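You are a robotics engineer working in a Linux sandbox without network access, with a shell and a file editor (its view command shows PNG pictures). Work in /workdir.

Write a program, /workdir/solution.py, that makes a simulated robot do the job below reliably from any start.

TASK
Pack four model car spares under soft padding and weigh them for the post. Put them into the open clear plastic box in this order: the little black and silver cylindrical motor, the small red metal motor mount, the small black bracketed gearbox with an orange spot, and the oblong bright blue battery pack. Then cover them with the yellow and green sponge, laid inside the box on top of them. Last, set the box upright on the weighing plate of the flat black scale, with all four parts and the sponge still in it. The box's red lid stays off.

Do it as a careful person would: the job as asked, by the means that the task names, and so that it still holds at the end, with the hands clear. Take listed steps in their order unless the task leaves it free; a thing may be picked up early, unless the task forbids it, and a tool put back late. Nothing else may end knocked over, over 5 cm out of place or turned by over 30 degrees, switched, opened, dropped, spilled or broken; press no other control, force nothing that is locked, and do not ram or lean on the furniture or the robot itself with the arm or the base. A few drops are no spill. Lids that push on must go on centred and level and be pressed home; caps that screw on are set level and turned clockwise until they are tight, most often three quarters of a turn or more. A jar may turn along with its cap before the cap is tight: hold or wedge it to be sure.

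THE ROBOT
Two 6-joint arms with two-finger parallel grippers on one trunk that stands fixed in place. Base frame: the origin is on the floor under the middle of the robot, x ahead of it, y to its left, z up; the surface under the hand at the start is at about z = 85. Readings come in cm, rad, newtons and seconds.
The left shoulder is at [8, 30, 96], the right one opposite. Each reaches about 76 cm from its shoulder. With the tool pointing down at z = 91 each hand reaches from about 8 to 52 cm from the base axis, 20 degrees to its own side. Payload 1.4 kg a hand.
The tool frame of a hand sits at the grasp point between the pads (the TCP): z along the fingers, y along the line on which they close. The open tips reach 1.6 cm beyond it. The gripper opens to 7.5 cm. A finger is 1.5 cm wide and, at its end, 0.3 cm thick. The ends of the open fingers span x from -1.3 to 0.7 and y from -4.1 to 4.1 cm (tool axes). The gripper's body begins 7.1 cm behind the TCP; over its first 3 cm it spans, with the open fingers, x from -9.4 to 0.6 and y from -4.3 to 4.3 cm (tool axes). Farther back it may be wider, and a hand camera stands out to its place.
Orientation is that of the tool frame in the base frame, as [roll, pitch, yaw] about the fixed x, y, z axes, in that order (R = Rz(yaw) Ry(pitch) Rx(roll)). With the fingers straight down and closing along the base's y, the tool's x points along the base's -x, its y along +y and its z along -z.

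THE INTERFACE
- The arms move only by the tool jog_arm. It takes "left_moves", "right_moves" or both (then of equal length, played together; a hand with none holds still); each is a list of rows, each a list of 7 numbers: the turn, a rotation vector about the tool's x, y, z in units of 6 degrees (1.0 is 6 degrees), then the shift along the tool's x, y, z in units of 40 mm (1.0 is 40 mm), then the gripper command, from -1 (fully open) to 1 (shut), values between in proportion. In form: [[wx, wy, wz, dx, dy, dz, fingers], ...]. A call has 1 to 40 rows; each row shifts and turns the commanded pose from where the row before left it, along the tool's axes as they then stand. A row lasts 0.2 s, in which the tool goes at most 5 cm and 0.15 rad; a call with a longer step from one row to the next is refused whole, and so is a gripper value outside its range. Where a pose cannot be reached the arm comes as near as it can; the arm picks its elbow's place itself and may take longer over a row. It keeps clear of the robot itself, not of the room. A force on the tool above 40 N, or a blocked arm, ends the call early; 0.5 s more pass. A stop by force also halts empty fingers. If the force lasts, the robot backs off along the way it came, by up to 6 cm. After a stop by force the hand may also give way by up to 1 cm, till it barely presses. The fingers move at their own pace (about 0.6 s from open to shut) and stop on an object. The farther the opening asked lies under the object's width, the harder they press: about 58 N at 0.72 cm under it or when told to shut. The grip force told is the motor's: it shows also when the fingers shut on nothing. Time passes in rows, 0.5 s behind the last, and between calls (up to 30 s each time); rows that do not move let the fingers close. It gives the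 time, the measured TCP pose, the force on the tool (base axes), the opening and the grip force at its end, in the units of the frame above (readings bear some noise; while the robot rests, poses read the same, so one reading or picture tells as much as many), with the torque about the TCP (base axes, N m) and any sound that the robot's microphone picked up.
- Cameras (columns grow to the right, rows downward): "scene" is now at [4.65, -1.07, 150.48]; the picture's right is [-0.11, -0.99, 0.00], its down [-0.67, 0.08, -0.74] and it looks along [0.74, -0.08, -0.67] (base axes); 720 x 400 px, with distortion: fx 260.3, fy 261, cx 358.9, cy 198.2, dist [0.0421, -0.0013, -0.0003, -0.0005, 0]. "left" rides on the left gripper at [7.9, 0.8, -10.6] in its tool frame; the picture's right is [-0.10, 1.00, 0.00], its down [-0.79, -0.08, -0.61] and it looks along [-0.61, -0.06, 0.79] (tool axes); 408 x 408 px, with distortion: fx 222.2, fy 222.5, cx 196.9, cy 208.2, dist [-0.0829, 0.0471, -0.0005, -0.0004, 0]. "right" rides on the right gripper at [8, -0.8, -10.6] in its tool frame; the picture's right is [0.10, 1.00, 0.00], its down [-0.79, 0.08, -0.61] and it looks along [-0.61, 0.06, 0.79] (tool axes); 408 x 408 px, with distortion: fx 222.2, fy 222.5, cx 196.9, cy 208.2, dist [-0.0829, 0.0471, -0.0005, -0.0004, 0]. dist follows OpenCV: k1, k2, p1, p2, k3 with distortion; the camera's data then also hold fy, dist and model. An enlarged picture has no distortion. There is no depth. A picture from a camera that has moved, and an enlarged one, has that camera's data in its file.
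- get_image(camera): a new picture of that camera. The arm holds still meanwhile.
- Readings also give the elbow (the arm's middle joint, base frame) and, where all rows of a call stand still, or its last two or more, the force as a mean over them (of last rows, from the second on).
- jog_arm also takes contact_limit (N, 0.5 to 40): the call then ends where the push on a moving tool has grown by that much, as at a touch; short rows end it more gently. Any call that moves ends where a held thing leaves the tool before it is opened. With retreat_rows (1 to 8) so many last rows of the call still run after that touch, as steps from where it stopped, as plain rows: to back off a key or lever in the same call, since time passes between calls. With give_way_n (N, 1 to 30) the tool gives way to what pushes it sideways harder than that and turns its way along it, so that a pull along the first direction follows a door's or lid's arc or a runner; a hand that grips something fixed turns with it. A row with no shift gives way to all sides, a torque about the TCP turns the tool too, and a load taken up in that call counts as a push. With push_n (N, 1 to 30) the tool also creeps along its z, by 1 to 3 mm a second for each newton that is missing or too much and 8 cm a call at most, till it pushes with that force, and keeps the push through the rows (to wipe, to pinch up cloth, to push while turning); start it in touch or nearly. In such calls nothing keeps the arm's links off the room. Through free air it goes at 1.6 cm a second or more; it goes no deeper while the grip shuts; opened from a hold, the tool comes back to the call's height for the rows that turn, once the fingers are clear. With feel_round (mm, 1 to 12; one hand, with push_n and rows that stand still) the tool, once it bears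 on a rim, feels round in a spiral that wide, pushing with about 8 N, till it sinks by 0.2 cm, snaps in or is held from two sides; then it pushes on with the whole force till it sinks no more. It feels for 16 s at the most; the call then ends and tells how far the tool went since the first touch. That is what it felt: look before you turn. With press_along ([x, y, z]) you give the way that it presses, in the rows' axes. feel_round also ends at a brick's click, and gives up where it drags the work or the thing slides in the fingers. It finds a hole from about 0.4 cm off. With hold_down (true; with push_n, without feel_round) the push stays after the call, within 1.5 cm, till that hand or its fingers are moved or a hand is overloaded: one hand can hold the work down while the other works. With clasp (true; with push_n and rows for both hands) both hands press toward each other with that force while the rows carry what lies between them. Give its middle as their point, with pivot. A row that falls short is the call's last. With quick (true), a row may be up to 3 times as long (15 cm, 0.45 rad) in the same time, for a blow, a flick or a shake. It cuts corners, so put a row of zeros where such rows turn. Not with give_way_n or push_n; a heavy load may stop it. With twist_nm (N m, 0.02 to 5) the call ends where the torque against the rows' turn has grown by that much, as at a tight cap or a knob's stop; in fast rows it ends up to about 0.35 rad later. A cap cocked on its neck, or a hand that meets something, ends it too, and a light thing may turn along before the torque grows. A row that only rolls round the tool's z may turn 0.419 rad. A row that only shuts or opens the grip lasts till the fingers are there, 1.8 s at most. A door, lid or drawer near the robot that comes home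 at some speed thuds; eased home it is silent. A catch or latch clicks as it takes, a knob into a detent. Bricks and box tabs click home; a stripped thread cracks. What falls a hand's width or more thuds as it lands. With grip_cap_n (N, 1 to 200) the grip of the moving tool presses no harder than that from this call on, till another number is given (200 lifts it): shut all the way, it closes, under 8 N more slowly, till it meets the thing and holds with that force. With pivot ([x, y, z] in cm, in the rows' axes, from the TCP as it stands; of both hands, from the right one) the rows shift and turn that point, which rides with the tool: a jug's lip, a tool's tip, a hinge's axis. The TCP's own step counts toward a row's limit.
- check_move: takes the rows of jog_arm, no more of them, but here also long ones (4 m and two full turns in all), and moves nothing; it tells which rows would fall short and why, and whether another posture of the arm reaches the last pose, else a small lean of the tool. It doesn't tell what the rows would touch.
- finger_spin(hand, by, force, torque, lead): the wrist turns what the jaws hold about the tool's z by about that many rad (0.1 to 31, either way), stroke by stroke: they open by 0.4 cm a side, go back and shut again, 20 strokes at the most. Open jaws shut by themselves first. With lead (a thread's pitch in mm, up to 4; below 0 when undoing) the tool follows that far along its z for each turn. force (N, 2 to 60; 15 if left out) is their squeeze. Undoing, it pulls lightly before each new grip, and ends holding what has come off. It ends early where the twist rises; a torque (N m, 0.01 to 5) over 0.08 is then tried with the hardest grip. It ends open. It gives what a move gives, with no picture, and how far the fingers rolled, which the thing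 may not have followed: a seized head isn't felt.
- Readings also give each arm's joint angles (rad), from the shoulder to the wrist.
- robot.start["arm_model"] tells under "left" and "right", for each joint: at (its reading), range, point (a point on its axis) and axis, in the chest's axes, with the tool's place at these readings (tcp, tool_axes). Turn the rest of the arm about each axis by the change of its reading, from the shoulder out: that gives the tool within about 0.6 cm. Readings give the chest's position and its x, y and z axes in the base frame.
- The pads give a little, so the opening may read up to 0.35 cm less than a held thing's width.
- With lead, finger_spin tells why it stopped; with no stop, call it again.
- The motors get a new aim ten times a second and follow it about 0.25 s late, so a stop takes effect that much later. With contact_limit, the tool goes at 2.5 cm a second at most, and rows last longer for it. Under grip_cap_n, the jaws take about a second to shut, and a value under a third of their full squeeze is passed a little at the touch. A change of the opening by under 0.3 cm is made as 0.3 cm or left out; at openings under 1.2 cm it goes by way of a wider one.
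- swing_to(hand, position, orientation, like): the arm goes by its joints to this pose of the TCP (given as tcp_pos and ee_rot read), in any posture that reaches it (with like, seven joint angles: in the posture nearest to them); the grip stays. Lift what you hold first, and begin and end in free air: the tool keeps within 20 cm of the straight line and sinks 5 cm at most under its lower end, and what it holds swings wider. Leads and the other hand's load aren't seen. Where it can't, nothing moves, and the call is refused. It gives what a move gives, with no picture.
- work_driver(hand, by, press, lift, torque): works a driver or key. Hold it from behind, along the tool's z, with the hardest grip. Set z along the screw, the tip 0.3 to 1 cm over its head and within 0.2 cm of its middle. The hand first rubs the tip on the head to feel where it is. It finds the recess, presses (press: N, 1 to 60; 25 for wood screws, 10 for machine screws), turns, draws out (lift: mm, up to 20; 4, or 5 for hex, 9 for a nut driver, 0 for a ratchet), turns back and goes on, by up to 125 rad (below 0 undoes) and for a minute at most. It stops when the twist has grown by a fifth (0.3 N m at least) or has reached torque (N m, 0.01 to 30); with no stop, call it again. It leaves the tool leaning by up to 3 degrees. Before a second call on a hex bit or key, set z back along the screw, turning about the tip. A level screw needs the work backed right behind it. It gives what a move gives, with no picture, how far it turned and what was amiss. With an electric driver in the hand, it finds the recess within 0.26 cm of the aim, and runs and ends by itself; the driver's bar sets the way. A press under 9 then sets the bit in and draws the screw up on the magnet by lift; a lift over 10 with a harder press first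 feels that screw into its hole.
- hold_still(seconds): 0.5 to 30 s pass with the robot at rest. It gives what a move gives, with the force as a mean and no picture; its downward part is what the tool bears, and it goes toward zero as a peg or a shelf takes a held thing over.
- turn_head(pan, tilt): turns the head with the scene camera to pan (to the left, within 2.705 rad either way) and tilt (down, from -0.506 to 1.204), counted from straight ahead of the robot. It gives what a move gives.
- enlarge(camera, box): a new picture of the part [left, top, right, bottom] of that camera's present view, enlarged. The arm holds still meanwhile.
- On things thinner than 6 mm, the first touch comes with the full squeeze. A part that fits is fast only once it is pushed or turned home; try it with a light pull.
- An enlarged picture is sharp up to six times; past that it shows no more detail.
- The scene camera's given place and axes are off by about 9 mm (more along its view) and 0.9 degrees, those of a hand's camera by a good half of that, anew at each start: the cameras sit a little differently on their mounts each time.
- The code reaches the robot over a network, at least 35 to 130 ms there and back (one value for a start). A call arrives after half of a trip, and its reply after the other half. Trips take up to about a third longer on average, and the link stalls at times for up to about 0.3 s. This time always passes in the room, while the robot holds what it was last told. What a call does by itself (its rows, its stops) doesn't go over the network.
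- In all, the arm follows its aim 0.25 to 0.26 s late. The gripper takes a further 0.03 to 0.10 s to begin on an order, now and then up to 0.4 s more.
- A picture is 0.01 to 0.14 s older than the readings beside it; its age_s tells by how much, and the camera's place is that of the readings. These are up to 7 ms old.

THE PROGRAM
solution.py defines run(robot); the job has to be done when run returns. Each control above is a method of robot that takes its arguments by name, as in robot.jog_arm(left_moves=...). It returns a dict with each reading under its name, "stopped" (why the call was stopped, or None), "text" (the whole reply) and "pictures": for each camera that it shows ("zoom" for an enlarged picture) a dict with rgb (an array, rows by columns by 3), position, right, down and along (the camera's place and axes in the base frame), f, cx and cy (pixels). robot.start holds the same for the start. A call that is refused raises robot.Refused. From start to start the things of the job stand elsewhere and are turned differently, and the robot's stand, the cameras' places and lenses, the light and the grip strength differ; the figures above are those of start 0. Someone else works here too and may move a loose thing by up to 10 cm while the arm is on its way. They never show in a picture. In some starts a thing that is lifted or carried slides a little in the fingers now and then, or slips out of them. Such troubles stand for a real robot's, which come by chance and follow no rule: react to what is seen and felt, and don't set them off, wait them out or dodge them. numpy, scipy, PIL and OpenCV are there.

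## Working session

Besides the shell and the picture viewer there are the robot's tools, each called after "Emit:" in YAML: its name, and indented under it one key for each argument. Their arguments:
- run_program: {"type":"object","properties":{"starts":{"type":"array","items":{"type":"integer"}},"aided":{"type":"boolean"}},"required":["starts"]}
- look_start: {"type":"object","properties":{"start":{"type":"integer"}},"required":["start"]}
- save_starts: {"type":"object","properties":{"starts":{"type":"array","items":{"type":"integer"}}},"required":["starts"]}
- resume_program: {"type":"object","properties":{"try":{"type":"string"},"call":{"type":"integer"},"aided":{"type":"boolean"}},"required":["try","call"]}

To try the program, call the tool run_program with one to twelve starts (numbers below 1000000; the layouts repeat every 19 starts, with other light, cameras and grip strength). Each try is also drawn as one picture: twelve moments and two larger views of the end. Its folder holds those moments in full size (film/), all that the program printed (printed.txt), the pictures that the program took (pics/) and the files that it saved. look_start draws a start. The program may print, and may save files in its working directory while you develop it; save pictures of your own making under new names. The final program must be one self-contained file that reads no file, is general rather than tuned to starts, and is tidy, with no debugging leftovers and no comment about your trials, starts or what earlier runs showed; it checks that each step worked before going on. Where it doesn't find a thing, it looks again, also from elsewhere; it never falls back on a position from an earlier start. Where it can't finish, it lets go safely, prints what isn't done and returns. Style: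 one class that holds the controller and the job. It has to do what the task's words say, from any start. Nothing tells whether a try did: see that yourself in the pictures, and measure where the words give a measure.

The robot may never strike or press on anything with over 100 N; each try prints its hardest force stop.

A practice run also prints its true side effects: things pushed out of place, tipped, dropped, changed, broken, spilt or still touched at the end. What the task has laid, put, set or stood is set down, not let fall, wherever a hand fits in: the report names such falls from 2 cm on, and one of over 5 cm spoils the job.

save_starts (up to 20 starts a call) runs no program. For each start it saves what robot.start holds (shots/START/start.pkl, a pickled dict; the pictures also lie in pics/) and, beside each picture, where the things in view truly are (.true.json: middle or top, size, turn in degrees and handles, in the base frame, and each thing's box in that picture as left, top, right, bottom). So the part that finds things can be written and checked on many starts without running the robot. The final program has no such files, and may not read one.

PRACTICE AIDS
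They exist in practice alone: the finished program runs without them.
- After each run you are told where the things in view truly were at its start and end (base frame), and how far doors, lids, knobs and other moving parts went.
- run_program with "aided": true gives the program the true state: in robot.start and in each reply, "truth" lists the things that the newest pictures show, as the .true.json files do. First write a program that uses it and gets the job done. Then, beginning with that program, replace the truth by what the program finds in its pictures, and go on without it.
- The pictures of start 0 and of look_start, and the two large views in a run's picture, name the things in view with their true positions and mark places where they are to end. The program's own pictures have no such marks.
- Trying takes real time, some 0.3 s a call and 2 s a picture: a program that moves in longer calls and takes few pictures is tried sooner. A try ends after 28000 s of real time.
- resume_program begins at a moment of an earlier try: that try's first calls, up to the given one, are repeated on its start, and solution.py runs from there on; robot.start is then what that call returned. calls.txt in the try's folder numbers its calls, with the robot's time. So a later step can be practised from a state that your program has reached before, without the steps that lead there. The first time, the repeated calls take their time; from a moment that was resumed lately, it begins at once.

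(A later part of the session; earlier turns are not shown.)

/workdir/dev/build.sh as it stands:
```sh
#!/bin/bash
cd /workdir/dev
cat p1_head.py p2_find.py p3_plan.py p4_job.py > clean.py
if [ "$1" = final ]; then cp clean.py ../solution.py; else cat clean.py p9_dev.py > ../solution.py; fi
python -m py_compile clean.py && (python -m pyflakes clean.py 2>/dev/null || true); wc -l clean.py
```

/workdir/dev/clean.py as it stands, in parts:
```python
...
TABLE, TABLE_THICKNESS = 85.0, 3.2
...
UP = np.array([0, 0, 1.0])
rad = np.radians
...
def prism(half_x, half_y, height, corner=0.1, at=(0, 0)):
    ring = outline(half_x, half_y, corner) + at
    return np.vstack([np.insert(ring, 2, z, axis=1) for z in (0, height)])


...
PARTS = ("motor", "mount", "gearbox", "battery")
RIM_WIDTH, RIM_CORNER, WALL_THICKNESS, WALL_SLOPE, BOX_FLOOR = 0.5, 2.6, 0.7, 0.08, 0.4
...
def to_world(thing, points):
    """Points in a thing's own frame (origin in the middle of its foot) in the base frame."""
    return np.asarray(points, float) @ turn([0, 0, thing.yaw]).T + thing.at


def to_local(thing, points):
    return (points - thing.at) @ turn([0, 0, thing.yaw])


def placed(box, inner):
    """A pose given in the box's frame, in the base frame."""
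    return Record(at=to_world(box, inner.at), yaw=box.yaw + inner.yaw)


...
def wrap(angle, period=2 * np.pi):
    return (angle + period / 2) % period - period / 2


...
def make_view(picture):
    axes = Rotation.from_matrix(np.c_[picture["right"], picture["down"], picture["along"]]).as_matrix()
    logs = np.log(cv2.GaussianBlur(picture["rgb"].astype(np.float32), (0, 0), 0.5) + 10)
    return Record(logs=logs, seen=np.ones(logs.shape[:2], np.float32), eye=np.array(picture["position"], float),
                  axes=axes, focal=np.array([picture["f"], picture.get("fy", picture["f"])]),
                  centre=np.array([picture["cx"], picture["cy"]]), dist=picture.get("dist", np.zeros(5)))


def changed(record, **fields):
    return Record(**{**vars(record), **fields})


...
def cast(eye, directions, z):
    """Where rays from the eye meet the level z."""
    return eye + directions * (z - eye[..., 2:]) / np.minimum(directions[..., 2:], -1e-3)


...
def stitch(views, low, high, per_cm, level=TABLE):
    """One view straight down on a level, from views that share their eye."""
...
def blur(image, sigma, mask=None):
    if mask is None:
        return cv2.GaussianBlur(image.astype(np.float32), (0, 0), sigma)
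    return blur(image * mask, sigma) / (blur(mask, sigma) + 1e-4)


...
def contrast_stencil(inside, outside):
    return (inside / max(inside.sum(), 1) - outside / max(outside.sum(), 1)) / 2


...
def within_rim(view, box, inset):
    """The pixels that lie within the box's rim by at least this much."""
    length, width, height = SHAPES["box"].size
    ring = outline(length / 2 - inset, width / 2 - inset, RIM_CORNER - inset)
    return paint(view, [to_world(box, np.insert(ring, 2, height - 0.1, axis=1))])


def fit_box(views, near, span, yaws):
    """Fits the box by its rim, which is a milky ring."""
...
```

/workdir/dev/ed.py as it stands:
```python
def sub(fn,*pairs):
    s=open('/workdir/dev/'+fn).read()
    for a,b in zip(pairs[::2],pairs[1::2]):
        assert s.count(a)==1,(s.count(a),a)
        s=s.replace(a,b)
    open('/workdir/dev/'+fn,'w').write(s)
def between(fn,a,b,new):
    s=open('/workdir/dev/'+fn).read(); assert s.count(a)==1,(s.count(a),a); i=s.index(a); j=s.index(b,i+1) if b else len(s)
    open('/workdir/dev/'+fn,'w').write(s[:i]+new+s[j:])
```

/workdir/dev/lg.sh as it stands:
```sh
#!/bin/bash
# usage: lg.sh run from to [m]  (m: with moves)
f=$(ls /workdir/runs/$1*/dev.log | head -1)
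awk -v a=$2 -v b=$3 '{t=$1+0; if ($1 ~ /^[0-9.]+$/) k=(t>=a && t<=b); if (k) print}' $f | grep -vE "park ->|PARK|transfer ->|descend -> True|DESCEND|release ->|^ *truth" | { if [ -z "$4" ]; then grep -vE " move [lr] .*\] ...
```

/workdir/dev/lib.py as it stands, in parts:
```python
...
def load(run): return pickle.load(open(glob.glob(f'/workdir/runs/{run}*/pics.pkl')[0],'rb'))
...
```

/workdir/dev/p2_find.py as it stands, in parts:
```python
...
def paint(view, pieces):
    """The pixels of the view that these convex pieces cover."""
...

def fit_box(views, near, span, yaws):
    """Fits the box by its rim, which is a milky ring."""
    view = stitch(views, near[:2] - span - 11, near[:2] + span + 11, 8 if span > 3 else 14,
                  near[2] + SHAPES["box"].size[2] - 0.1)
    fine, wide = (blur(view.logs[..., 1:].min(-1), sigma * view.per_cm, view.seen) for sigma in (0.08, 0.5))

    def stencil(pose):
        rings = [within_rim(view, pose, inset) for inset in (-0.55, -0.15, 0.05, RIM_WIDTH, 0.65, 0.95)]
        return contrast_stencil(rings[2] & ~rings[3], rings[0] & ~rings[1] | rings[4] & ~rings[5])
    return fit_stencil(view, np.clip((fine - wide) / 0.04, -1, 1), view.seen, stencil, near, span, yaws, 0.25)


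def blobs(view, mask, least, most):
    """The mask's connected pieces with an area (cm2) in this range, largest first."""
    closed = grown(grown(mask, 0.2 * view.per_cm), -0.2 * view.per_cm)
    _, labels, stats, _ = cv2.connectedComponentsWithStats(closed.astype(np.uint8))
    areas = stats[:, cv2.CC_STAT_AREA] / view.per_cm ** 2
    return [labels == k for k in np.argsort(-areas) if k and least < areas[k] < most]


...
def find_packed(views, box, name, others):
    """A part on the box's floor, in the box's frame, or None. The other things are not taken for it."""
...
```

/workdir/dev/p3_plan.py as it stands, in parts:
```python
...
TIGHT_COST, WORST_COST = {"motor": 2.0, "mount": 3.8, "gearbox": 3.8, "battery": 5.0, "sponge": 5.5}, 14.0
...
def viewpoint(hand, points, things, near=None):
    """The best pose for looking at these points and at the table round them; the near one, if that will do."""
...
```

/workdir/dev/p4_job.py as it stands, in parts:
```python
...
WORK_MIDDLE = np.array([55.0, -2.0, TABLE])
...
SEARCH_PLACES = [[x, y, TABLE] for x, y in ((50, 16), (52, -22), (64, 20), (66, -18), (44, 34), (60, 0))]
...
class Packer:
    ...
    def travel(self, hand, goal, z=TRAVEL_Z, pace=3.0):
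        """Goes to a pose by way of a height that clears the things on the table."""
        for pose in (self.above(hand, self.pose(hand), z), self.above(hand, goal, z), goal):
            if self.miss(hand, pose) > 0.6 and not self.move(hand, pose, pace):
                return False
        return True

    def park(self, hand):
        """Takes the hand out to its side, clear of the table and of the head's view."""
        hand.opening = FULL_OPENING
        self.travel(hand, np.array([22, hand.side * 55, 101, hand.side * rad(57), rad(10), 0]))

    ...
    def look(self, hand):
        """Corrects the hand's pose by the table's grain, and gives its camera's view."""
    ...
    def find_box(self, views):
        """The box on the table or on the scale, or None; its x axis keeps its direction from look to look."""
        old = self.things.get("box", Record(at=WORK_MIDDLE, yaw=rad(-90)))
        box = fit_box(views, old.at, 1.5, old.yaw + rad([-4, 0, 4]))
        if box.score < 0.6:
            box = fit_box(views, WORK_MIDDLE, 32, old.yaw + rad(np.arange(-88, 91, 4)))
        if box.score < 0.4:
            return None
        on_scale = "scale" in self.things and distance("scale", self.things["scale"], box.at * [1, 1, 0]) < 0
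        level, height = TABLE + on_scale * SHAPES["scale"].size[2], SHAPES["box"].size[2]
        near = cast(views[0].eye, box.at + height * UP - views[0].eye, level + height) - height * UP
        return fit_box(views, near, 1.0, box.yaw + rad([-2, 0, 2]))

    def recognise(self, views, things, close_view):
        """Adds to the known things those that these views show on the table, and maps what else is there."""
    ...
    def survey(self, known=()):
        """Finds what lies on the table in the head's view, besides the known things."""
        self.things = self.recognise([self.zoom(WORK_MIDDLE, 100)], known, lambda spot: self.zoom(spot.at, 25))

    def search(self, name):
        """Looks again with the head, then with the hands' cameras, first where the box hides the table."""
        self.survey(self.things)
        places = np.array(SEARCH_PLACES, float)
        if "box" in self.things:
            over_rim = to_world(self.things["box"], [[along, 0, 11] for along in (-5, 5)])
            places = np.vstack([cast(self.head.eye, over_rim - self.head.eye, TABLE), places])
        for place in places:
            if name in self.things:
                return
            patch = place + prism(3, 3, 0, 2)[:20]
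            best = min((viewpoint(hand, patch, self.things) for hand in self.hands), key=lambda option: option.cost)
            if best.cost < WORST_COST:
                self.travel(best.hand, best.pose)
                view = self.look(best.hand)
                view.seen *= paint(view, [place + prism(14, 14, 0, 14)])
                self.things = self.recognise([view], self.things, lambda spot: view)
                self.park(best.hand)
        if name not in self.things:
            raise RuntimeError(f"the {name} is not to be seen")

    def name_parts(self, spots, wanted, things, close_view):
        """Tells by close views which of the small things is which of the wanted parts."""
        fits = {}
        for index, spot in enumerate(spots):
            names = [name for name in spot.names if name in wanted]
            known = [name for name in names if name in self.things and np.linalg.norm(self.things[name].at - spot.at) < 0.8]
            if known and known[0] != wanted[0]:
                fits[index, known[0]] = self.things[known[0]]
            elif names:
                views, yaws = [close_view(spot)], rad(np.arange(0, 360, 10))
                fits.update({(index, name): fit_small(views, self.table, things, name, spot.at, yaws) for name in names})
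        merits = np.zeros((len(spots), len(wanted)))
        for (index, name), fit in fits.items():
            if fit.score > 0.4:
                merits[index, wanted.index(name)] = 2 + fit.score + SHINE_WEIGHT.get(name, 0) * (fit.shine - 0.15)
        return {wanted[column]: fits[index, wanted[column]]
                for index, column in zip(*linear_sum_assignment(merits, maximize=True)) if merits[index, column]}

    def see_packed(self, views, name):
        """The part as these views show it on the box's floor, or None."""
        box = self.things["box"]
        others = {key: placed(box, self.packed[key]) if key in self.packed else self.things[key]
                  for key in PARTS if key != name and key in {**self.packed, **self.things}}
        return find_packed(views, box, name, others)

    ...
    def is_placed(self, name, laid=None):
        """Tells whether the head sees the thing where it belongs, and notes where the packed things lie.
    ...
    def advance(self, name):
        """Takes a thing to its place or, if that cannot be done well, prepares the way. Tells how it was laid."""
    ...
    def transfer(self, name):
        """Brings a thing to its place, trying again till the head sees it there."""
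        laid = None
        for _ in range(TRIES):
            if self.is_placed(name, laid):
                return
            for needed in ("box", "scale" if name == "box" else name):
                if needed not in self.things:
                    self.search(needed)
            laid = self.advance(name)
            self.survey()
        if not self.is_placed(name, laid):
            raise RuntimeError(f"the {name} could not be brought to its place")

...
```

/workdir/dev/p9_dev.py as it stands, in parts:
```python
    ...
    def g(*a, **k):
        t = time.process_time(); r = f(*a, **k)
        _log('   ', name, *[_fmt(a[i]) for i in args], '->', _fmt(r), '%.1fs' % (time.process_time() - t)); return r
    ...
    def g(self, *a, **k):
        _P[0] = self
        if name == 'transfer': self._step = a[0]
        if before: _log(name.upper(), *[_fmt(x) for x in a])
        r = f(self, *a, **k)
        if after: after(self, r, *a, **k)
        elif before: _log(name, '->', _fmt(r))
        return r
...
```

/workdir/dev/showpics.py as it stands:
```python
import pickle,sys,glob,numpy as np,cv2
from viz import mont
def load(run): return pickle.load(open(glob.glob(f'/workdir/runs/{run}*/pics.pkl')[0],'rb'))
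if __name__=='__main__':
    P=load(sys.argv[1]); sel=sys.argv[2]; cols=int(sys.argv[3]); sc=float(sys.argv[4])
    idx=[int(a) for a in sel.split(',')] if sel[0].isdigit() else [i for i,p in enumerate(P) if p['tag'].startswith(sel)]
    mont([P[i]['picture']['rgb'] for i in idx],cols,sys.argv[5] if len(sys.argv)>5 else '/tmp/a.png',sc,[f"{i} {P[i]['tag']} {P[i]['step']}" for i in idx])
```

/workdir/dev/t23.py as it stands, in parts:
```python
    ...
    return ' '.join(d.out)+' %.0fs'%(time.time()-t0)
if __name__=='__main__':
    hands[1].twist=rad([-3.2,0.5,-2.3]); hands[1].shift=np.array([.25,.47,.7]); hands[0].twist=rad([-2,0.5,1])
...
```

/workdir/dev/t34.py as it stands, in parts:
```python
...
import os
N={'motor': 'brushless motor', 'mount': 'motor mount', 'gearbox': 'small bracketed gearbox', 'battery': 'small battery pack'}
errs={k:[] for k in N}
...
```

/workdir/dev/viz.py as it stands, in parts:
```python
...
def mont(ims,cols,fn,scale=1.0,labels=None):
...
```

```bash
cd /workdir/dev; grep -n "truth" ../runs/023_start223/dev.log | tail -6 | cut -c1-330; python3 showpics.py 023_start223 29,31 1 1.2
```

```text
229:        truth mot(49.90,-0.90,86.20 y48) mou(53.90,22.70,85.50 y-35) gea(47.10,8.30,85.60 y28) bat(47.70,16.30,85.50 y-166) spo(76.70,-24.90,86.60 y0) box(52.10,-3.00,88.00 y-43) sca(67.90,4.20,85.90 y135)
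299:        truth mot(49.90,-1.00,86.20 y48) mou(53.10,-2.40,85.90 y-121) gea(47.10,8.30,85.60 y28) bat(47.70,16.30,85.50 y-166) spo(76.70,-24.90,86.60 y0) box(52.10,-3.10,88.00 y-44) sca(67.90,4.20,85.90 y135)
387:        truth mot(49.80,-1.10,86.20 y48) mou(53.80,-2.40,85.90 y-131) gea(51.00,-4.70,86.00 y17) bat(47.70,16.30,85.50 y-166) spo(76.70,-24.90,86.60 y0) box(52.00,-3.20,88.00 y-44) sca(67.90,4.20,85.90 y135)
419:        truth mot(49.80,-1.10,86.20 y48) mou(53.80,-2.40,85.90 y-131) gea(51.00,-4.70,86.00 y17) bat(47.70,16.30,85.50 y-166) spo(76.70,-24.90,86.60 y0) box(52.00,-3.20,88.00 y-44) sca(67.90,4.20,85.90 y135)
465:        truth mot(46.20,3.30,86.20 y41) mou(51.50,0.10,85.90 y-138) gea(48.60,-2.20,86.00 y12) bat(47.70,16.30,85.50 y-166) spo(76.70,-24.90,86.60 y0) box(50.00,-1.20,88.00 y-49) sca(67.90,4.20,85.90 y135)
475:        truth mot(46.20,3.30,86.20 y41) mou(51.50,0.10,85.90 y-138) gea(48.60,-2.20,86.00 y12) bat(47.70,16.30,85.50 y-166) spo(76.70,-24.90,86.60 y0) box(50.00,-1.20,88.00 y-49) sca(67.90,4.20,85.90 y135)
```

View /tmp/a.png

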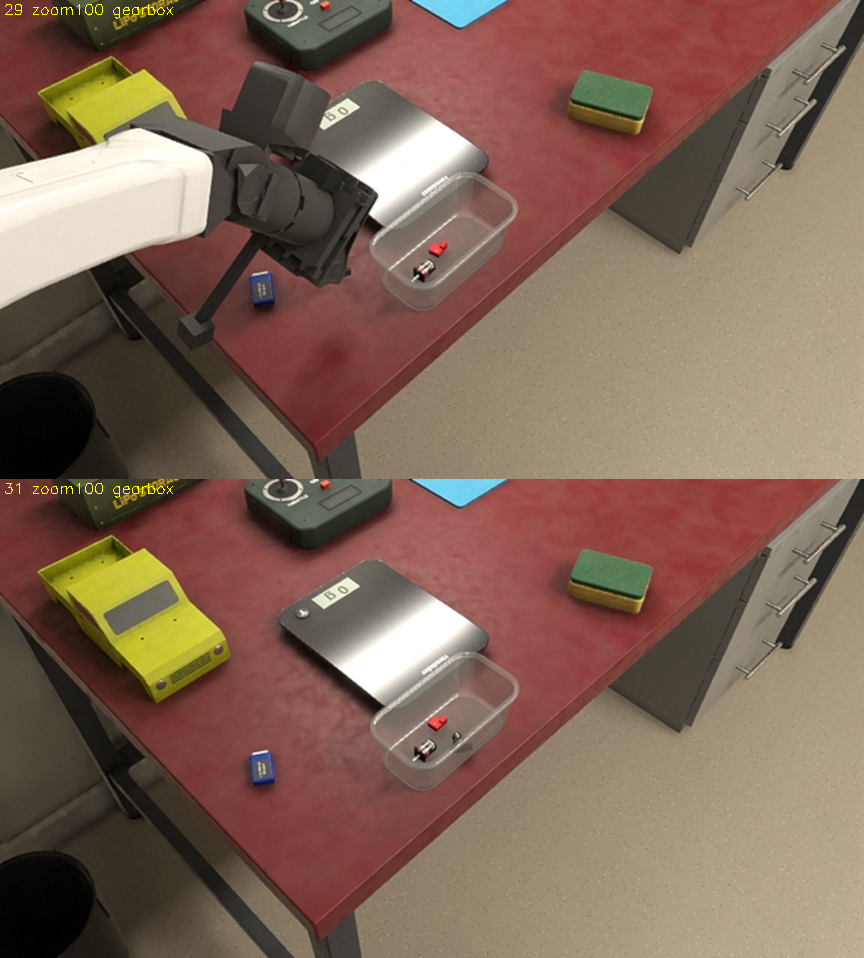

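```bash
cd /workdir/dev; cat lib.py | head -40; cat > t35.py <<'E'
import sys,pickle,glob,numpy as np,cv2
from clean import *
from viz import mont
def view_of(p):
    v=make_view(p['picture']); 
    seen=np.unpackbits(p['seen'])[:v.seen.size].reshape(v.seen.shape).astype(np.float32)
    return changed(v,eye=p['eye'],axes=p['axes'],seen=seen)
if __name__=='__main__':
    P=pickle.load(open(glob.glob('/workdir/runs/023_start223*/pics.pkl')[0],'rb'))
    v=view_of(P[31]); near=np.array([51,-3,85.])
    view=stitch([v],near[:2]-14,near[:2]+14,14,near[2]+6.0)
    fine, wide = (blur(view.logs[..., 1:].min(-1), sigma * view.per_cm, view.seen) for sigma in (0.08, 0.5))
    ev=np.clip((fine-wide)/0.04,-1,1)
    rgb=np.clip(np.exp(view.logs)-10,0,255).astype(np.uint8)
    e=np.dstack([((ev+1)*127).astype(np.uint8)]*3)
    e2=e.copy()
    for b,c in ((Record(at=np.array([48,-4.93,85]),yaw=rad(-44)),(255,0,0)),(Record(at=np.array([51.91,-3.14,85]),yaw=rad(-44)),(0,255,0))):
        m=within_rim(view,b,0.05)&~within_rim(view,b,0.5); e2[m]=0.5*e2[m]+0.5*np.array(c)
    mont([rgb,e,e2],3,'/tmp/a.png',1.2,['','',''])
E
python3 t35.py
```

```text
import pickle,glob,sys,time
exec(open('/workdir/dev/p1_head.py').read()+open('/workdir/dev/p2_find.py').read()+open('/workdir/dev/p3_plan.py').read())
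from viz import mont
np.set_printoptions(suppress=True,precision=2,linewidth=200)
def load(run): return pickle.load(open(glob.glob(f'/workdir/runs/{run}*/pics.pkl')[0],'rb'))
def view_of(p):
    v=make_view(p['picture']); seen=np.unpackbits(p['seen'])[:v.seen.size].reshape(v.seen.shape).astype(np.float32)
    return changed(v,eye=p['eye'],axes=p['axes'],seen=seen)
def rgb(v): return (np.exp(v.logs)-10).clip(0,255).astype(np.uint8)
```

View /tmp/a.png

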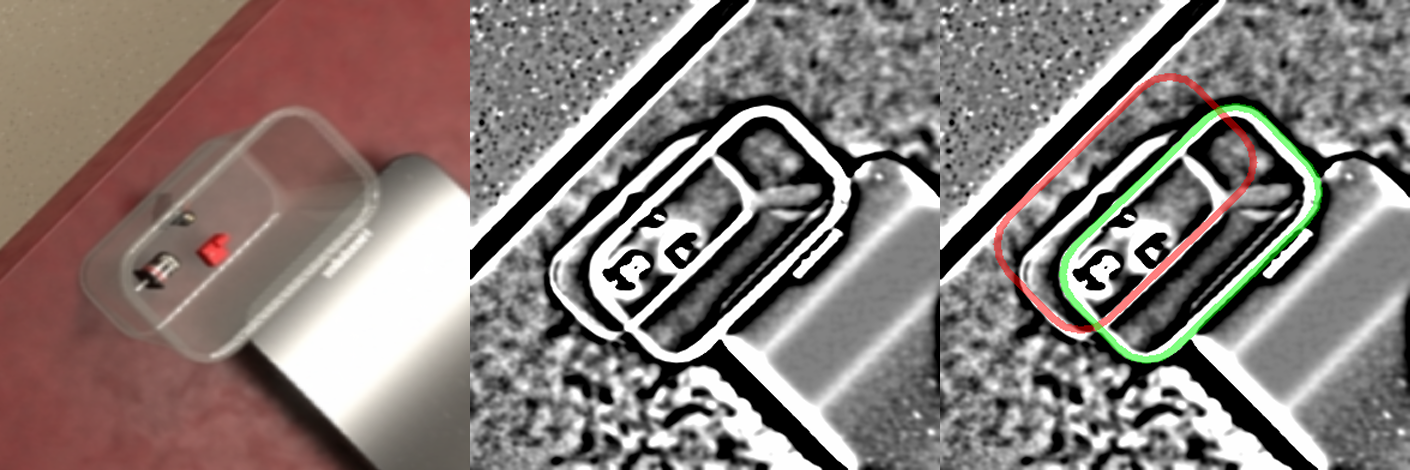

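```bash
cd /workdir/dev; cat > t36.py <<'E'
from lib import *
import multiprocessing as mp
def stencils(view,pose):
    rings=[within_rim(view,pose,i) for i in (-0.55,-0.15,0.05,RIM_WIDTH,0.65,0.95)]
    ins,out=rings[2]&~rings[3],rings[0]&~rings[1]|rings[4]&~rings[5]
    return ins,out
def prep(v,near,span,per):
    view=stitch([v],near[:2]-span-11,near[:2]+span+11,per,near[2]+6.0)
    fine,wide=(blur(view.logs[...,1:].min(-1),s*view.per_cm,view.seen) for s in (0.08,0.5))
    return view,np.clip((fine-wide)/0.04,-1,1)
def sectors(v,fit):
    view,ev=prep(v,fit.at,1,14); ins,out=stencils(view,fit)
    loc=to_local(fit,view.grid); x,y=loc[...,0],loc[...,1]
    k=np.where(np.abs(x)<5.5,(x>0)*1+2*(y>0),4+(x>0)*1+2*(y>0))
    return [(ev[ins&(k==j)].mean()-ev[out&(k==j)].mean())/2 for j in range(8)]
def job(a):
    run,i=a; p=load(run)[i]; v=view_of(p); t=p['truth']['food box']
    tr=Record(at=np.array([*t['centre'][:2],t['centre'][2]-3.0]),yaw=rad(t['yaw']))
    tr.at[2]=85 if tr.at[2]<86 else 86.8
    true=fit_box([v],tr.at,1.5,tr.yaw+rad([-4,0,4]))
    if true.score>0.6 and (i%5): return None
    near=np.array([55,-2,85.]); view,ev=prep(v,near,32,8)
    ev=ev*view.seen; cands=[]
    for yaw in rad(np.arange(-88,91,4)):
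        w=contrast_stencil(*stencils(view,Record(at=near,yaw=yaw))).astype(np.float32)
        l,tp,wd,h=cv2.boundingRect((w!=0).astype(np.uint8)); s=256; pad=np.pad(ev.astype(np.float32),s)
        sc=cv2.matchTemplate(pad[tp:tp+h+2*s,l:l+wd+2*s],w[tp:tp+h,l:l+wd],cv2.TM_CCORR)
        for _ in range(2):
            _,val,_,pl=cv2.minMaxLoc(sc); at=near+np.r_[(np.array(pl)-s)/8,0]; cv2.circle(sc,pl,12,-1,-1)
            c=cast(v.eye,tr.at+6*UP-v.eye,91)
            if np.linalg.norm(at[:2]-c[:2])>2 or abs(wrap(yaw-tr.yaw,np.pi))>rad(20): cands.append((val,at,yaw))
    cands.sort(key=lambda c:-c[0]); fs=[]
    for val,at,yaw in cands[:12]:
        if all(np.linalg.norm(at-f.at)>1.5 for f in fs): fs.append(fit_box([v],at,1.0,yaw+rad([-2,0,2])))
    return dict(run=run,i=i,true=true,ts=sectors(v,true),false=[(f,sectors(v,f)) for f in fs[:5]])
if __name__=='__main__':
    jobs=[]
    for d in sorted(glob.glob('/workdir/runs/0[12]*/pics.pkl')):
        run=d.split('/')[-2]
        if run<'017': continue
        P=pickle.load(open(d,'rb'))
        jobs+=[(run,i) for i,p in enumerate(P) if p['tag']=='zoom100' and i>7 and 'food box' in p['truth'] and 'eye' in p]
    print(len(jobs)); cv2.setNumThreads(1)
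    with mp.Pool(2) as pool: R=[r for r in pool.map(job,jobs,8) if r]
    pickle.dump(R,open('/tmp/t36.pkl','wb')); print(len(R))
E
time python3 t36.py
```

```text
281
125
real	1m10.136s
user	2m16.626s
sys	0m1.675s
```

```bash
cd /workdir/dev; cat > t37.py <<'E'
from lib import *
R=pickle.load(open('/tmp/t36.pkl','rb'))
M={'lin':lambda f,s:f.score,'mean':lambda f,s:np.mean(s),'ends':lambda f,s:(np.mean(s[:4])+2*np.mean(s[4:]))/3,'med':lambda f,s:np.median(s),'low4':lambda f,s:np.sort(s)[:4].mean(),'low6':lambda f,s:np.sort(s)[:6].mean(),'e':lambda f,s:np.mean(s[4:])}
for k,m in M.items():
    t=np.array([m(r['true'],r['ts']) for r in R]); f=np.array([max(m(*x) for x in r['false']) for r in R])
    o=np.argsort(t-f)[:6]
    print(k,'true',np.percentile(t,[0,2,5,20,50]),'false',np.percentile(f,[50,80,95,100]),'margin',(t-f)[o],[(R[j]['run'][:3]+R[j]['run'][9:],R[j]['i']) for j in o[:4]])
E
python3 t37.py
```

```text
lin true [0.05 0.2  0.23 0.31 0.56] false [0.34 0.39 0.46 0.66] margin [-0.27 -0.17 -0.17 -0.15 -0.13 -0.12] [('022204', 32), ('022204', 57), ('022204', 60), ('022204', 25)]
mean true [0.05 0.2  0.23 0.31 0.56] false [0.34 0.39 0.46 0.66] margin [-0.26 -0.17 -0.17 -0.15 -0.13 -0.12] [('022204', 32), ('022204', 57), ('022204', 60), ('022204', 25)]
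ends true [0.06 0.17 0.18 0.28 0.53] false [0.32 0.36 0.4  0.63] margin [-0.25 -0.17 -0.17 -0.15 -0.14 -0.13] [('022204', 32), ('022204', 57), ('022204', 60), ('022204', 25)]
med true [0.04 0.09 0.12 0.22 0.61] false [0.34 0.42 0.56 0.69] margin [-0.3  -0.27 -0.24 -0.23 -0.23 -0.22] [('022204', 32), ('022204', 39), ('022204', 40), ('022204', 51)]
low4 true [-0.04 -0.02 -0.01  0.05  0.38] false [0.17 0.2  0.24 0.56] margin [-0.22 -0.22 -0.22 -0.22 -0.2  -0.2 ] [('022204', 136), ('022204', 107), ('022204', 91), ('022204', 96)]
low6 true [0.03 0.08 0.09 0.15 0.48] false [0.24 0.28 0.34 0.62] margin [-0.22 -0.16 -0.16 -0.15 -0.15 -0.15] [('022204', 32), ('022204', 50), ('022204', 39), ('022204', 54)]
e true [0.06 0.07 0.08 0.24 0.51] false [0.31 0.38 0.42 0.58] margin [-0.25 -0.22 -0.21 -0.21 -0.21 -0.19] [('022204', 32), ('022204', 50), ('022204', 54), ('022204', 40)]
```

```bash
cd /workdir/dev; sed -i "s/^M=/R=[r for r in R if r['run']!='022_start204']\nM=/" t37.py; cat >> t37.py <<'E'
for r in sorted(R,key=lambda r:r['true'].score-max(f.score for f,_ in r['false']))[:14]:
    f,s=max(r['false'],key=lambda x:x[0].score)
    print(r['run'],r['i'],r['true'].at,'%.2f'%r['true'].score,np.array(r['ts']),'|',f.at[:2],'%.2f'%f.score,np.array(s))
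E
python3 t37.py
```

```text
lin true [0.3  0.42 0.47 0.52 0.59] false [0.36 0.41 0.47 0.66] margin [-0.12 -0.    0.    0.01  0.04  0.08] [('02090', 52), ('02090', 25), ('023223', 31), ('023223', 35)]
mean true [0.3  0.42 0.47 0.52 0.59] false [0.36 0.41 0.47 0.66] margin [-0.12 -0.    0.    0.01  0.04  0.07] [('02090', 52), ('02090', 25), ('023223', 31), ('023223', 35)]
ends true [0.23 0.43 0.48 0.52 0.61] false [0.34 0.36 0.4  0.63] margin [-0.12 -0.01  0.09  0.1   0.1   0.11] [('02090', 52), ('02090', 25), ('023223', 31), ('02090', 46)]
med true [0.26 0.35 0.45 0.52 0.62] false [0.37 0.44 0.59 0.69] margin [-0.11 -0.11 -0.1  -0.07 -0.07 -0.02] [('02090', 52), ('02154', 41), ('022190', 37), ('023223', 31)]
low4 true [-0.04  0.24  0.25  0.35  0.46] false [0.16 0.2  0.25 0.56] margin [-0.15  0.01  0.05  0.06  0.06  0.07] [('02090', 52), ('02090', 25), ('02154', 28), ('02154', 33)]
low6 true [0.15 0.35 0.38 0.42 0.53] false [0.25 0.3  0.35 0.62] margin [-0.11  0.    0.06  0.07  0.07  0.08] [('02090', 52), ('02090', 25), ('02154', 41), ('023223', 31)]
e true [0.1  0.43 0.45 0.49 0.64] false [0.34 0.39 0.42 0.58] margin [-0.13 -0.01  0.07  0.09  0.1   0.1 ] [('02090', 52), ('02090', 25), ('023223', 29), ('023223', 41)]
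020_start90 52 [54.11 -3.37 86.8 ] 0.30 [ 0.78  0.7   0.13  0.39  0.66 -0.07 -0.06 -0.14] | [55.2  -2.61] 0.42 [ 0.88  0.9   0.16  0.54 -0.28  0.75  0.18  0.21]
020_start90 25 [44.51  5.03 85.  ] 0.65 [0.77 0.72 0.71 0.74 0.43 0.69 0.54 0.62] | [44.52  5.04] 0.66 [0.74 0.8  0.73 0.66 0.42 0.74 0.55 0.62]
023_start223 31 [51.86 -3.13 85.  ] 0.47 [0.68 0.58 0.54 0.04 0.54 0.5  0.51 0.39] | [47.98 -4.91] 0.47 [0.65 0.6  0.94 0.7  0.16 0.08 0.58 0.02]
023_start223 35 [51.86 -3.13 85.  ] 0.47 [0.68 0.58 0.53 0.03 0.55 0.49 0.51 0.39] | [48.   -4.93] 0.46 [0.63 0.6  0.94 0.68 0.16 0.07 0.57 0.02]
022_start190 37 [58.46 -0.17 86.8 ] 0.50 [0.57 0.7  0.34 0.33 0.34 0.67 0.38 0.67] | [51.55 -0.5 ] 0.46 [ 0.73  0.61  0.54  0.8   0.67 -0.09  0.41  0.01]
020_start90 49 [66.19  2.9  86.8 ] 0.42 [0.28 0.34 0.58 0.36 0.24 0.64 0.29 0.63] | [34.38 26.82] 0.34 [ 0.67  0.74  0.05  0.2   0.2   0.49 -0.01  0.42]
023_start223 29 [52.03 -3.03 85.  ] 0.51 [0.73 0.85 0.45 0.13 0.64 0.51 0.61 0.19] | [48.   -4.88] 0.43 [0.62 0.67 0.89 0.45 0.05 0.13 0.59 0.03]
021_start54 41 [58.37 -9.26 86.8 ] 0.51 [0.61 0.59 0.25 0.39 0.28 0.84 0.27 0.82] | [51.57 -9.3 ] 0.43 [ 0.65  0.56  0.66  0.72  0.64 -0.02  0.35 -0.16]
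023_start223 25 [52.03 -3.03 85.  ] 0.51 [0.73 0.85 0.44 0.13 0.63 0.51 0.6  0.18] | [48.05 -4.86] 0.43 [0.63 0.46 0.93 0.64 0.1  0.04 0.56 0.04]
020_start90 46 [66.19  2.9  86.8 ] 0.42 [0.29 0.33 0.58 0.36 0.23 0.65 0.29 0.61] | [59.8   4.75] 0.34 [0.07 0.08 0.57 0.58 0.52 0.1  0.59 0.13]
021_start58 35 [67.39  5.44 86.8 ] 0.60 [0.53 0.57 0.47 0.55 0.61 0.61 0.69 0.81] | [60.8   4.62] 0.50 [ 0.54  0.49  0.93  0.85  0.26 -0.01  0.45  0.48]
021_start128 45 [66.33  2.77 86.8 ] 0.42 [ 0.19  0.46  0.63  0.44  0.43 -0.03  0.6   0.64] | [34.68 26.43] 0.31 [ 0.67  0.7  -0.   -0.01  0.14  0.4   0.1   0.46]
023_start223 39 [49.93 -1.2  85.  ] 0.53 [0.75 0.52 0.49 0.61 0.43 0.49 0.47 0.52] | [46.12 -3.05] 0.41 [ 0.6   0.73  0.91  0.55 -0.08  0.15  0.51 -0.07]
023_start223 41 [49.93 -1.2  85.  ] 0.53 [0.75 0.53 0.5  0.62 0.42 0.49 0.47 0.52] | [44.05 -0.93] 0.40 [ 0.64  0.67  0.38  0.9  -0.04  0.1   0.09  0.5 ]
```

```bash
cd /workdir/dev; python3 - <<'E'
from ed import *
sub('p2_find.py','''    """Fits the box by its rim, which is a milky ring."""''','''    """Fits the box by its rim, which is a milky ring. Its round ends count more: straight edges are common."""''',
'''        return contrast_stencil(rings[2] & ~rings[3], rings[0] & ~rings[1] | rings[4] & ~rings[5])
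''','''        weight = 2.2 - 1.2 * paint(view, [to_world(pose, prism(5.5, 6.0, 0) + 6.0 * UP)])
        return contrast_stencil(weight * (rings[2] & ~rings[3]), weight * (rings[0] & ~rings[1] | rings[4] & ~rings[5]))
''')
E
cat > t38.py <<'E'
from lib import *
import multiprocessing as mp
N={'motor': 'brushless motor', 'mount': 'motor mount', 'gearbox': 'small bracketed gearbox', 'battery': 'small battery pack'}
def job(a):
    run,i=a; p=load(run)[i]; v=view_of(p); out=[]
    box=p['things']['box']; new=fit_box([v],box.at,2.5,[box.yaw]); 
    t=p['truth']['food box']; err=np.linalg.norm(new.at[:2]-t['centre'][:2])
    if new.score>0.33:
        box=changed(box,at=new.at)
        for name in PARTS:
            others={k:placed(box,p['packed'][k]) for k in PARTS if k!=name and k in p['packed']}
            f=find_packed([v],box,name,others)
            e=f and N[name] in p['truth'] and np.linalg.norm(placed(box,f).at[:2]-p['truth'][N[name]]['centre'][:2])
            out.append((name,name in p['packed'],f and round(f.score,2),e))
    return run,i,p['step'],new.score,err,out
if __name__=='__main__':
    jobs=[]
    for d in sorted(glob.glob('/workdir/runs/02[23]*/pics.pkl')):
        run=d.split('/')[-2]
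        if run=='022_start204': continue
        P=pickle.load(open(d,'rb'))
        jobs+=[(run,i) for i,p in enumerate(P) if p['tag'][-1]=='H' and p['step']!='box']
    cv2.setNumThreads(1)
    with mp.Pool(2) as pool: R=pool.map(job,jobs,8)
    print(len(R),'box scores',np.percentile([r[3] for r in R],[0,2,5,10,50]))
    print([(r[0],r[1],round(r[3],2),round(r[4],1)) for r in R if r[3]<0.45 or r[4]>1.0])
    for name in PARTS:
        x=[(o,r) for r in R for o in r[5] if o[0]==name]
        print(name,'in: found',sum(bool(o[2]) for o,_ in x if o[1]),'of',sum(o[1] for o,_ in x),'far',[(r[0],r[1],round(o[3],1)) for o,r in x if o[1] and o[2] and o[3]>1.2],'| false',[(r[0],r[1],o[2]) for o,r in x if not o[1] and o[2]],'of',sum(not o[1] for o,_ in x))
E
python3 t38.py
```

```text
95 box scores [0.16 0.32 0.35 0.39 0.56]
[('022_start190', 12, np.float64(0.35), np.float64(0.1)), ('022_start190', 16, np.float64(0.28), np.float64(0.1)), ('022_start190', 18, np.float64(0.33), np.float64(0.1)), ('022_start190', 23, np.float64(0.37), np.float64(0.8)), ('022_start190', 27, np.float64(0.36), np.float64(0.2)), ('022_start200', 19, np.float64(0.43), np.float64(0.5)), ('022_start200', 32, np.float64(0.38), np.float64(0.2)), ('022_start207', 15, np.float64(0.42), np.float64(0.2)), ('022_start207', 19, np.float64(0.39), np.float64(0.4)), ('023_start208', 16, np.float64(0.39), np.float64(0.8)), ('023_start208', 20, np.float64(0.43), np.float64(0.9)), ('023_start208', 24, np.float64(0.45), np.float64(0.8)), ('023_start219', 23, np.float64(0.42), np.float64(0.5)), ('023_start219', 27, np.float64(0.34), np.float64(0.4)), ('023_start223', 28, np.float64(0.16), np.float64(0.6)), ('023_start242', 28, np.float64(0.36), np.float64(0.9)), ('023_start261', 33, np.float64(0.39), np.float64(0.1))]
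motor in: found 45 of 73 far [('022_start190', 31, np.float64(5.2)), ('022_start195', 31, np.float64(6.7)), ('022_start197', 29, np.float64(5.7)), ('022_start199', 20, np.float64(6.5)), ('022_start199', 24, np.float64(10.2)), ('022_start199', 28, np.float64(6.7)), ('022_start201', 29, np.float64(6.1)), ('022_start206', 29, np.float64(2.9)), ('022_start207', 31, np.float64(6.1)), ('023_start192', 28, np.float64(6.4)), ('023_start194', 20, np.float64(7.2)), ('023_start194', 28, np.float64(6.5)), ('023_start198', 23, np.float64(5.0)), ('023_start198', 31, np.float64(9.7)), ('023_start205', 20, np.float64(4.6)), ('023_start205', 28, np.float64(5.4)), ('023_start208', 28, np.float64(6.2)), ('023_start219', 27, np.float64(1.7)), ('023_start242', 38, np.float64(8.0)), ('023_start261', 20, np.float64(12.0)), ('023_start261', 40, np.float64(6.0))] | false [('022_start200', 15, 0.37), ('023_start194', 12, 0.38), ('023_start219', 12, 0.39), ('023_start223', 20, 0.4), ('023_start238', 12, 0.4), ('023_start242', 16, 0.39), ('023_start261', 16, 0.38)] of 19
mount in: found 55 of 55 far [('022_start190', 31, np.float64(6.2)), ('022_start191', 30, np.float64(4.8)), ('022_start195', 31, np.float64(7.0)), ('022_start197', 29, np.float64(7.3)), ('022_start199', 28, np.float64(6.9)), ('022_start201', 29, np.float64(7.6)), ('022_start206', 29, np.float64(6.7)), ('022_start207', 31, np.float64(7.0)), ('023_start192', 28, np.float64(4.1)), ('023_start198', 31, np.float64(6.5)), ('023_start205', 28, np.float64(7.0)), ('023_start208', 28, np.float64(7.7)), ('023_start261', 40, np.float64(5.5))] | false [('022_start200', 15, 0.38), ('022_start200', 19, 0.35), ('022_start201', 12, 0.5), ('022_start201', 16, np.float64(0.31)), ('023_start192', 12, np.float64(0.3)), ('023_start194', 12, 0.38), ('023_start198',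 12, 0.47), ('023_start205', 12, np.float64(0.39)), ('023_start219', 12, 0.4), ('023_start223', 20, 0.39), ('023_start238', 12, 0.4), ('023_start242', 16, 0.38), ('023_start261', 20, 0.36)] of 37
gearbox in: found 25 of 36 far [('022_start190', 31, np.float64(6.0)), ('022_start191', 30, np.float64(1.9)), ('022_start195', 31, np.float64(6.7)), ('022_start197', 29, np.float64(4.7)), ('022_start199', 28, np.float64(6.1)), ('022_start201', 29, np.float64(5.2)), ('022_start207', 31, np.float64(5.9)), ('023_start192', 28, np.float64(6.1)), ('023_start194', 28, np.float64(6.2)), ('023_start198', 31, np.float64(5.1)), ('023_start205', 28, np.float64(4.1)), ('023_start208', 28, np.float64(6.2)), ('023_start219', 27, np.float64(1.4)), ('023_start261', 40, np.float64(9.6))] | false [('022_start195', 23, 0.39), ('022_start199', 20, 0.37), ('022_start200', 15, 0.37), ('022_start200', 19, 0.31), ('022_start200', 28, np.float64(0.54)), ('022_start206', 20, 0.34), ('022_start207', 23, 0.35), ('023_start192', 20, 0.35), ('023_start194', 12, 0.36), ('023_start194', 20, 0.37), ('023_start198', 23, 0.37), ('023_start205', 20, 0.33), ('023_start208', 20, 0.34), ('023_start219', 12, 0.37), ('023_start219', 16, 0.32), ('023_start223', 20, 0.37), ('023_start238', 12, 0.38), ('023_start238', 25, 0.37), ('023_start242', 16, 0.36), ('023_start242', 20, 0.31), ('023_start261', 16, 0.36), ('023_start261', 20, 0.31)] of 56
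battery in: found 15 of 18 far [('023_start198', 31, np.float64(1.4)), ('023_start205', 28, np.float64(4.4)), ('023_start261', 40, np.float64(11.6))] | false [('022_start195', 23, 0.39), ('022_start199', 20, 0.4), ('022_start200', 15, 0.38), ('022_start200', 28, 0.35), ('022_start200', 32, 0.36), ('022_start206', 20, 0.34), ('022_start207', 23, 0.34), ('023_start192', 20, 0.33), ('023_start194', 12, 0.38), ('023_start194', 20, 0.36), ('023_start198', 23, 0.36), ('023_start205', 20, 0.34), ('023_start208', 20, 0.33), ('023_start219', 12, 0.38), ('023_start223', 20, 0.37), ('023_start238', 12, 0.4), ('023_start238', 25, 0.38), ('023_start238', 29, 0.37), ('023_start242', 16, 0.39), ('023_start261', 16, 0.35)] of 74
```

```bash
cd /workdir/dev; cat > t39.py <<'E'
from lib import *
import multiprocessing as mp
src=open('p2_find.py').read(); i=src.index('def fit_box'); j=src.index('def blobs')
exec(src[i:j].replace('def fit_box','def fit_old').replace('2.2 - 1.2 *','1 - 0 *'))
def job(a):
    run,i=a; p=load(run)[i]; v=view_of(p); out=[]
    box=p['things']['box']; t=p['truth']['food box']
    if np.linalg.norm(box.at[:2]-t['centre'][:2])>2: return None
    rng=np.random.default_rng(i)
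    offs=[(r*np.cos(a),r*np.sin(a),0) for r,a in zip(rng.uniform(4.5,10,4),rng.uniform(0,7,4))]
    for f in (fit_old,fit_box):
        n=f([v],box.at,2.5,[box.yaw]); fs=[f([v],box.at+o,2.5,[box.yaw]) for o in offs]
        out.append([n.score,np.linalg.norm(n.at[:2]-t['centre'][:2])]+[g.score if np.abs(g.at-box.at-o).max()<2.5 else 0 for g,o in zip(fs,offs)])
    return run,i,np.array(out)
if __name__=='__main__':
    jobs=[]
    for d in sorted(glob.glob('/workdir/runs/02[0123]*/pics.pkl')):
        run=d.split('/')[-2]
        if run=='022_start204': continue
        P=pickle.load(open(d,'rb'))
        jobs+=[(run,i) for i,p in enumerate(P) if p['tag'][-1]=='H' and p['step']!='box']
    cv2.setNumThreads(1)
    with mp.Pool(2) as pool: R=[r for r in pool.map(job,jobs,8) if r]
    A=np.array([r[2] for r in R]); print(len(A))
    for k in (0,1): print('true',np.percentile(A[:,k,0],[0,2,5,10,50]),'err',np.percentile(A[:,k,1],[50,90,98,100]),'false',np.percentile(A[:,k,2:],[50,80,90,95,99,100]),(A[:,k,0]<0.33).mean(),(A[:,k,2:]>0.33).mean())
    print([(r[0],r[1],r[2][:,0]) for r in R if r[2][:,0].min()<0.34])
E
python3 t39.py
```

```text
165
true [0.17 0.35 0.4  0.42 0.57] err [0.29 0.59 0.9  3.43] false [0.15 0.23 0.28 0.32 0.43 0.55] 0.012121212121212121 0.03787878787878788
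true [0.16 0.34 0.36 0.39 0.57] err [0.29 0.56 0.87 1.39] false [0.15 0.21 0.24 0.28 0.36 0.46] 0.01818181818181818 0.022727272727272728
[('022_start190', 16, array([0.32, 0.28])), ('022_start190', 18, array([0.35, 0.33])), ('023_start223', 28, array([0.17, 0.16]))]
```

```bash
cd /workdir/dev; python3 showpics.py 023_start223 28,30 2 1.2;  W=200 ./lg.sh 023_start223 315 338 m | head -30
```

```text
 315.9 move l [46.18 9.00 90.55 | -40 35 0] err [-0.09 0.02 -0.08] [ 0.2 0.3 -0.1] w2.26 F [ 2. -0. -2.] 
 315.9 pick -> True
 315.9 PUT left
 315.9 AIM_AT_BOX left
 315.9 viewpoint -> <cost 1.6 [51.04 -0.26 94.70 | 247 43 12] left>
 319.8 move l [46.09 9.02 94.70 | -40 35 0] err [ 0.01 -0.01 -0.04] [ 0. -0.1 -0. ] w2.26 F [-2. 1. -3.] 
 324.1 move l [51.04 -0.26 94.70 | 247 43 12] err [0.17 0.06 1.3 ] [-0.7 -0.5 1.4] w2.26 F [-4. 1. -0.] 
 324.9 move l [51.04 -0.26 94.70 | 247 43 12] err [ 0.01 -0.04 -0.04] [-0.1 0.2 0.3] w2.26 F [ 7. -2. 3.] 
 324.9 register -> <n15 rot [ 0.05 -0.62 -0.04] shift [-0.15 0.2 -0.23]>
 324.9 pic 28 looklH
 324.9 bias [ 0.03 -0.19 -0.13] [-2.53 2.45 1.39]
 324.9 fit_box 2.50 -> (53.84,-0.14 y-43 s0.17)
 324.9 refit box MOVED
 329.5 move l [46.09 9.02 93.93 | -40 35 0] err [-0.16 -0.28 -0.78] [-0.7 -1.1 -1.1] w2.26 F [ 6. -3. -0.] 
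 330.4 move l [46.09 9.02 90.47 | -40 35 0] err [ 0.1 -0.01 0.4 ] [0.2 0.2 0.4] w2.26 F [ 3. -1. 1.] 
 330.4 pic 29 zoom100
 330.4 fit_box 1.50 -> (51.98,-3.00 y-43 s0.51)
 330.4 fit_box 32 -> (52.12,-3.00 y-42 s0.45)
 330.4 fit_box 1.00 -> (51.98,-3.00 y-43 s0.51)
 330.4 viewpoint -> <cost 1.2 [49.33 -0.98 94.69 | 307 35 -6] left>
 335.0 move l [46.19 9.01 94.69 | -39 35 0] err [-0.09 0.1 -0.72] [ 0.2 -0.4 -0.2] w2.26 F [-0. 0. -3.] 
 336.6 move l [49.33 -0.98 94.69 | 307 35 -6] err [0.22 0.33 1.22] [0.5 1.3 0.9] w2.26 F [-10. 5. -3.] 
 337.3 move l [49.33 -0.98 94.69 | 307 35 -6] err [ 0.04 -0.03 0.22] [-0.2 -0.1 0.3] w2.26 F [-2. 3. 0.] 
 337.3 register -> None
 337.3 register -> None
 337.3 pic 30 looklH
 337.3 bias [ 0.03 -0.19 -0.13] [-2.53 2.45 1.39]
 337.3 fit_box 2.50 -> (52.05,-3.00 y-43 s0.50)
 337.3 refit box OK
 337.3 aim_at_box -> [50.55 -3.27 87.29 | 307 35 -6]
```

View /tmp/a.png

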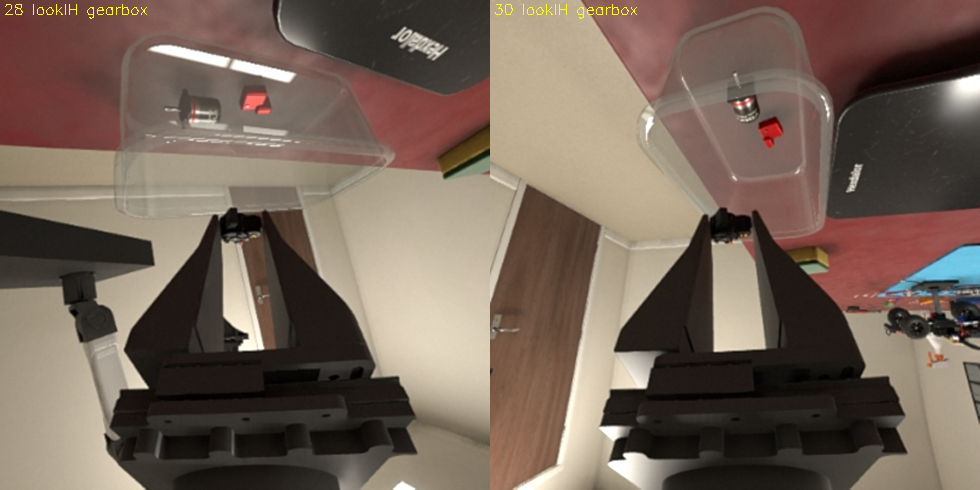

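```bash
cd /workdir/dev; python3 - <<'E'
from ed import *
sub('p4_job.py','''        if box.score < 0.6:
            box = fit_box(views, WORK_MIDDLE, 32, old.yaw + rad(np.arange(-88, 91, 4)))
''','''        if box.score < 0.6:
            other = fit_box(views, WORK_MIDDLE, 32, old.yaw + rad(np.arange(-88, 91, 4)))
            box = other if other.score > box.score + 0.05 * (box.score > 0.4) else box
''')
between('p4_job.py','    def search(self, name):','    def name_parts','''    def glance(self, points):
        """A view of these points from the hand that sees them best, or None."""
        best = min((viewpoint(hand, points, self.things) for hand in self.hands), key=lambda option: option.cost)
        if best.cost > WORST_COST:
            return None
        self.travel(best.hand, best.pose)
        view = self.look(best.hand)
        self.park(best.hand)
        return view

    def search(self, name):
        """Looks again with the head, then with the hands' cameras, first where the box hides the table.

        At last it looks into the box; a part that is found there is given in the box's frame."""
        self.survey(self.things)
        places, box = np.array(SEARCH_PLACES, float), self.things.get("box")
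        if box:
            over_rim = to_world(box, [[along, 0, 11] for along in (-5, 5)])
            places = np.vstack([cast(self.head.eye, over_rim - self.head.eye, TABLE), places])
        for place in places:
            view = name not in self.things and self.glance(place + prism(3, 3, 0, 2))
            if view:
                view.seen *= paint(view, [place + prism(14, 14, 0, 14)])
                self.things = self.recognise([view], self.things, lambda spot: view)
        if name in self.things:
            return None
        view = box and name in PARTS and self.glance(to_world(box, prism(6, 2, 0)))
        part = view and self.see_packed([view], name)
        if not part or part.score < 0.5:
            raise RuntimeError(f"the {name} is not to be seen")
        return changed(part, box=box)

''')
between('p4_job.py','''            for needed in ("box", "scale" if name''','''        if not self.is_placed(name, laid):''','''            missing = [needed for needed in ("box", "scale" if name == "box" else name) if needed not in self.things]
            if missing:
                laid = self.search(missing[0])
            else:
                laid = self.advance(name)
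                self.survey()
''')
E
./build.sh; grep -n "" ../runs/023_start223/calls.txt | awk '{print}' | grep -E " 42[34]\." | head; tail -5 ../runs/023_start223/calls.txt; cat p9x.py p9y.py p9z.py
```

```text
1542 clean.py
185:185 424.0 s jog_arm
186:186 424.1 s enlarge
187:187 424.9 s enlarge
218 515.5 s jog_arm
219 516.4 s jog_arm
220 516.5 s get_image
221 522.7 s jog_arm
222 523.6 s jog_arm
def _run_sponge_only(self):
    self.set_up(); self.survey()
    self.packed = {k: Record(at=np.r_[SLOTS[k], .4], yaw=0.) for k in PARTS}
    for k in PARTS: self.things.pop(k, None)
    self.draw_nearer('sponge'); self.survey()
Packer.run = _run_sponge_only

# experiment: drop each thing once or twice while it is carried
_N = {}
_aim = Packer.aim_at_box
def _dropping(self, hand):
    name = hand.load.name; _N[name] = _N.get(name, 0) + 1
    if _N[name] <= 2:
        place = set_down(hand, hand.load, self.things, self.packed)
        a = self.above(hand, self.pose(hand), place.pose[2] + PLACE_RISE[name])
        self.move(hand, a, 2.2)
        _log('DROP', name, _fmt(self.pose(hand)))
        hand.opening = hand.load.width + 0.3
        self.move(hand, route(hand, a, backed(place.pose, PLACE_RISE[name]), [0.12])[0], 1.0)
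        self.set_fingers(hand, hand.opening); self.set_fingers(hand, 0.0)
        return None
    return _aim(self, hand)
Packer.aim_at_box = _dropping
def _probe(self):
    h = self.hands[1]; h.shift = np.array([-0.02, -0.83, -0.73]); h.twist = rad([3.17, -0.44, -1.37]); h.opening = 0.0
    ims = []
    def snap(tag):
        r = self.robot.get_image(camera='right')
        t = _TRUTH['sponge']; b = _TRUTH['food box']
        print(tag, _fmt(self.pose(h)), 'w', self.width(h), 'spo', t['centre'], t['top_z'], 'box', b['centre'], b.get('yaw'))
        ims.append(r['pictures']['right']['rgb'])
    pose = self.pose(h)
    self.set_fingers(h, 7.5); snap('open')
    self.set_fingers(h, self.width(h) - 0.35); snap('back')
    self.move(h, shrugged(h, self.pose(h), 2.0), 1.0); snap('shrug')
    self.set_fingers(h, 7.5); snap('open')
    self.set_fingers(h, self.width(h) - 0.35); snap('back')
    self.settle_at(h, backed(pose, 5.5), 0.8, 1.2); snap('up')
    cv2.imwrite('probe.png', np.hstack(ims)[..., ::-1])
Packer.run = _probe
```

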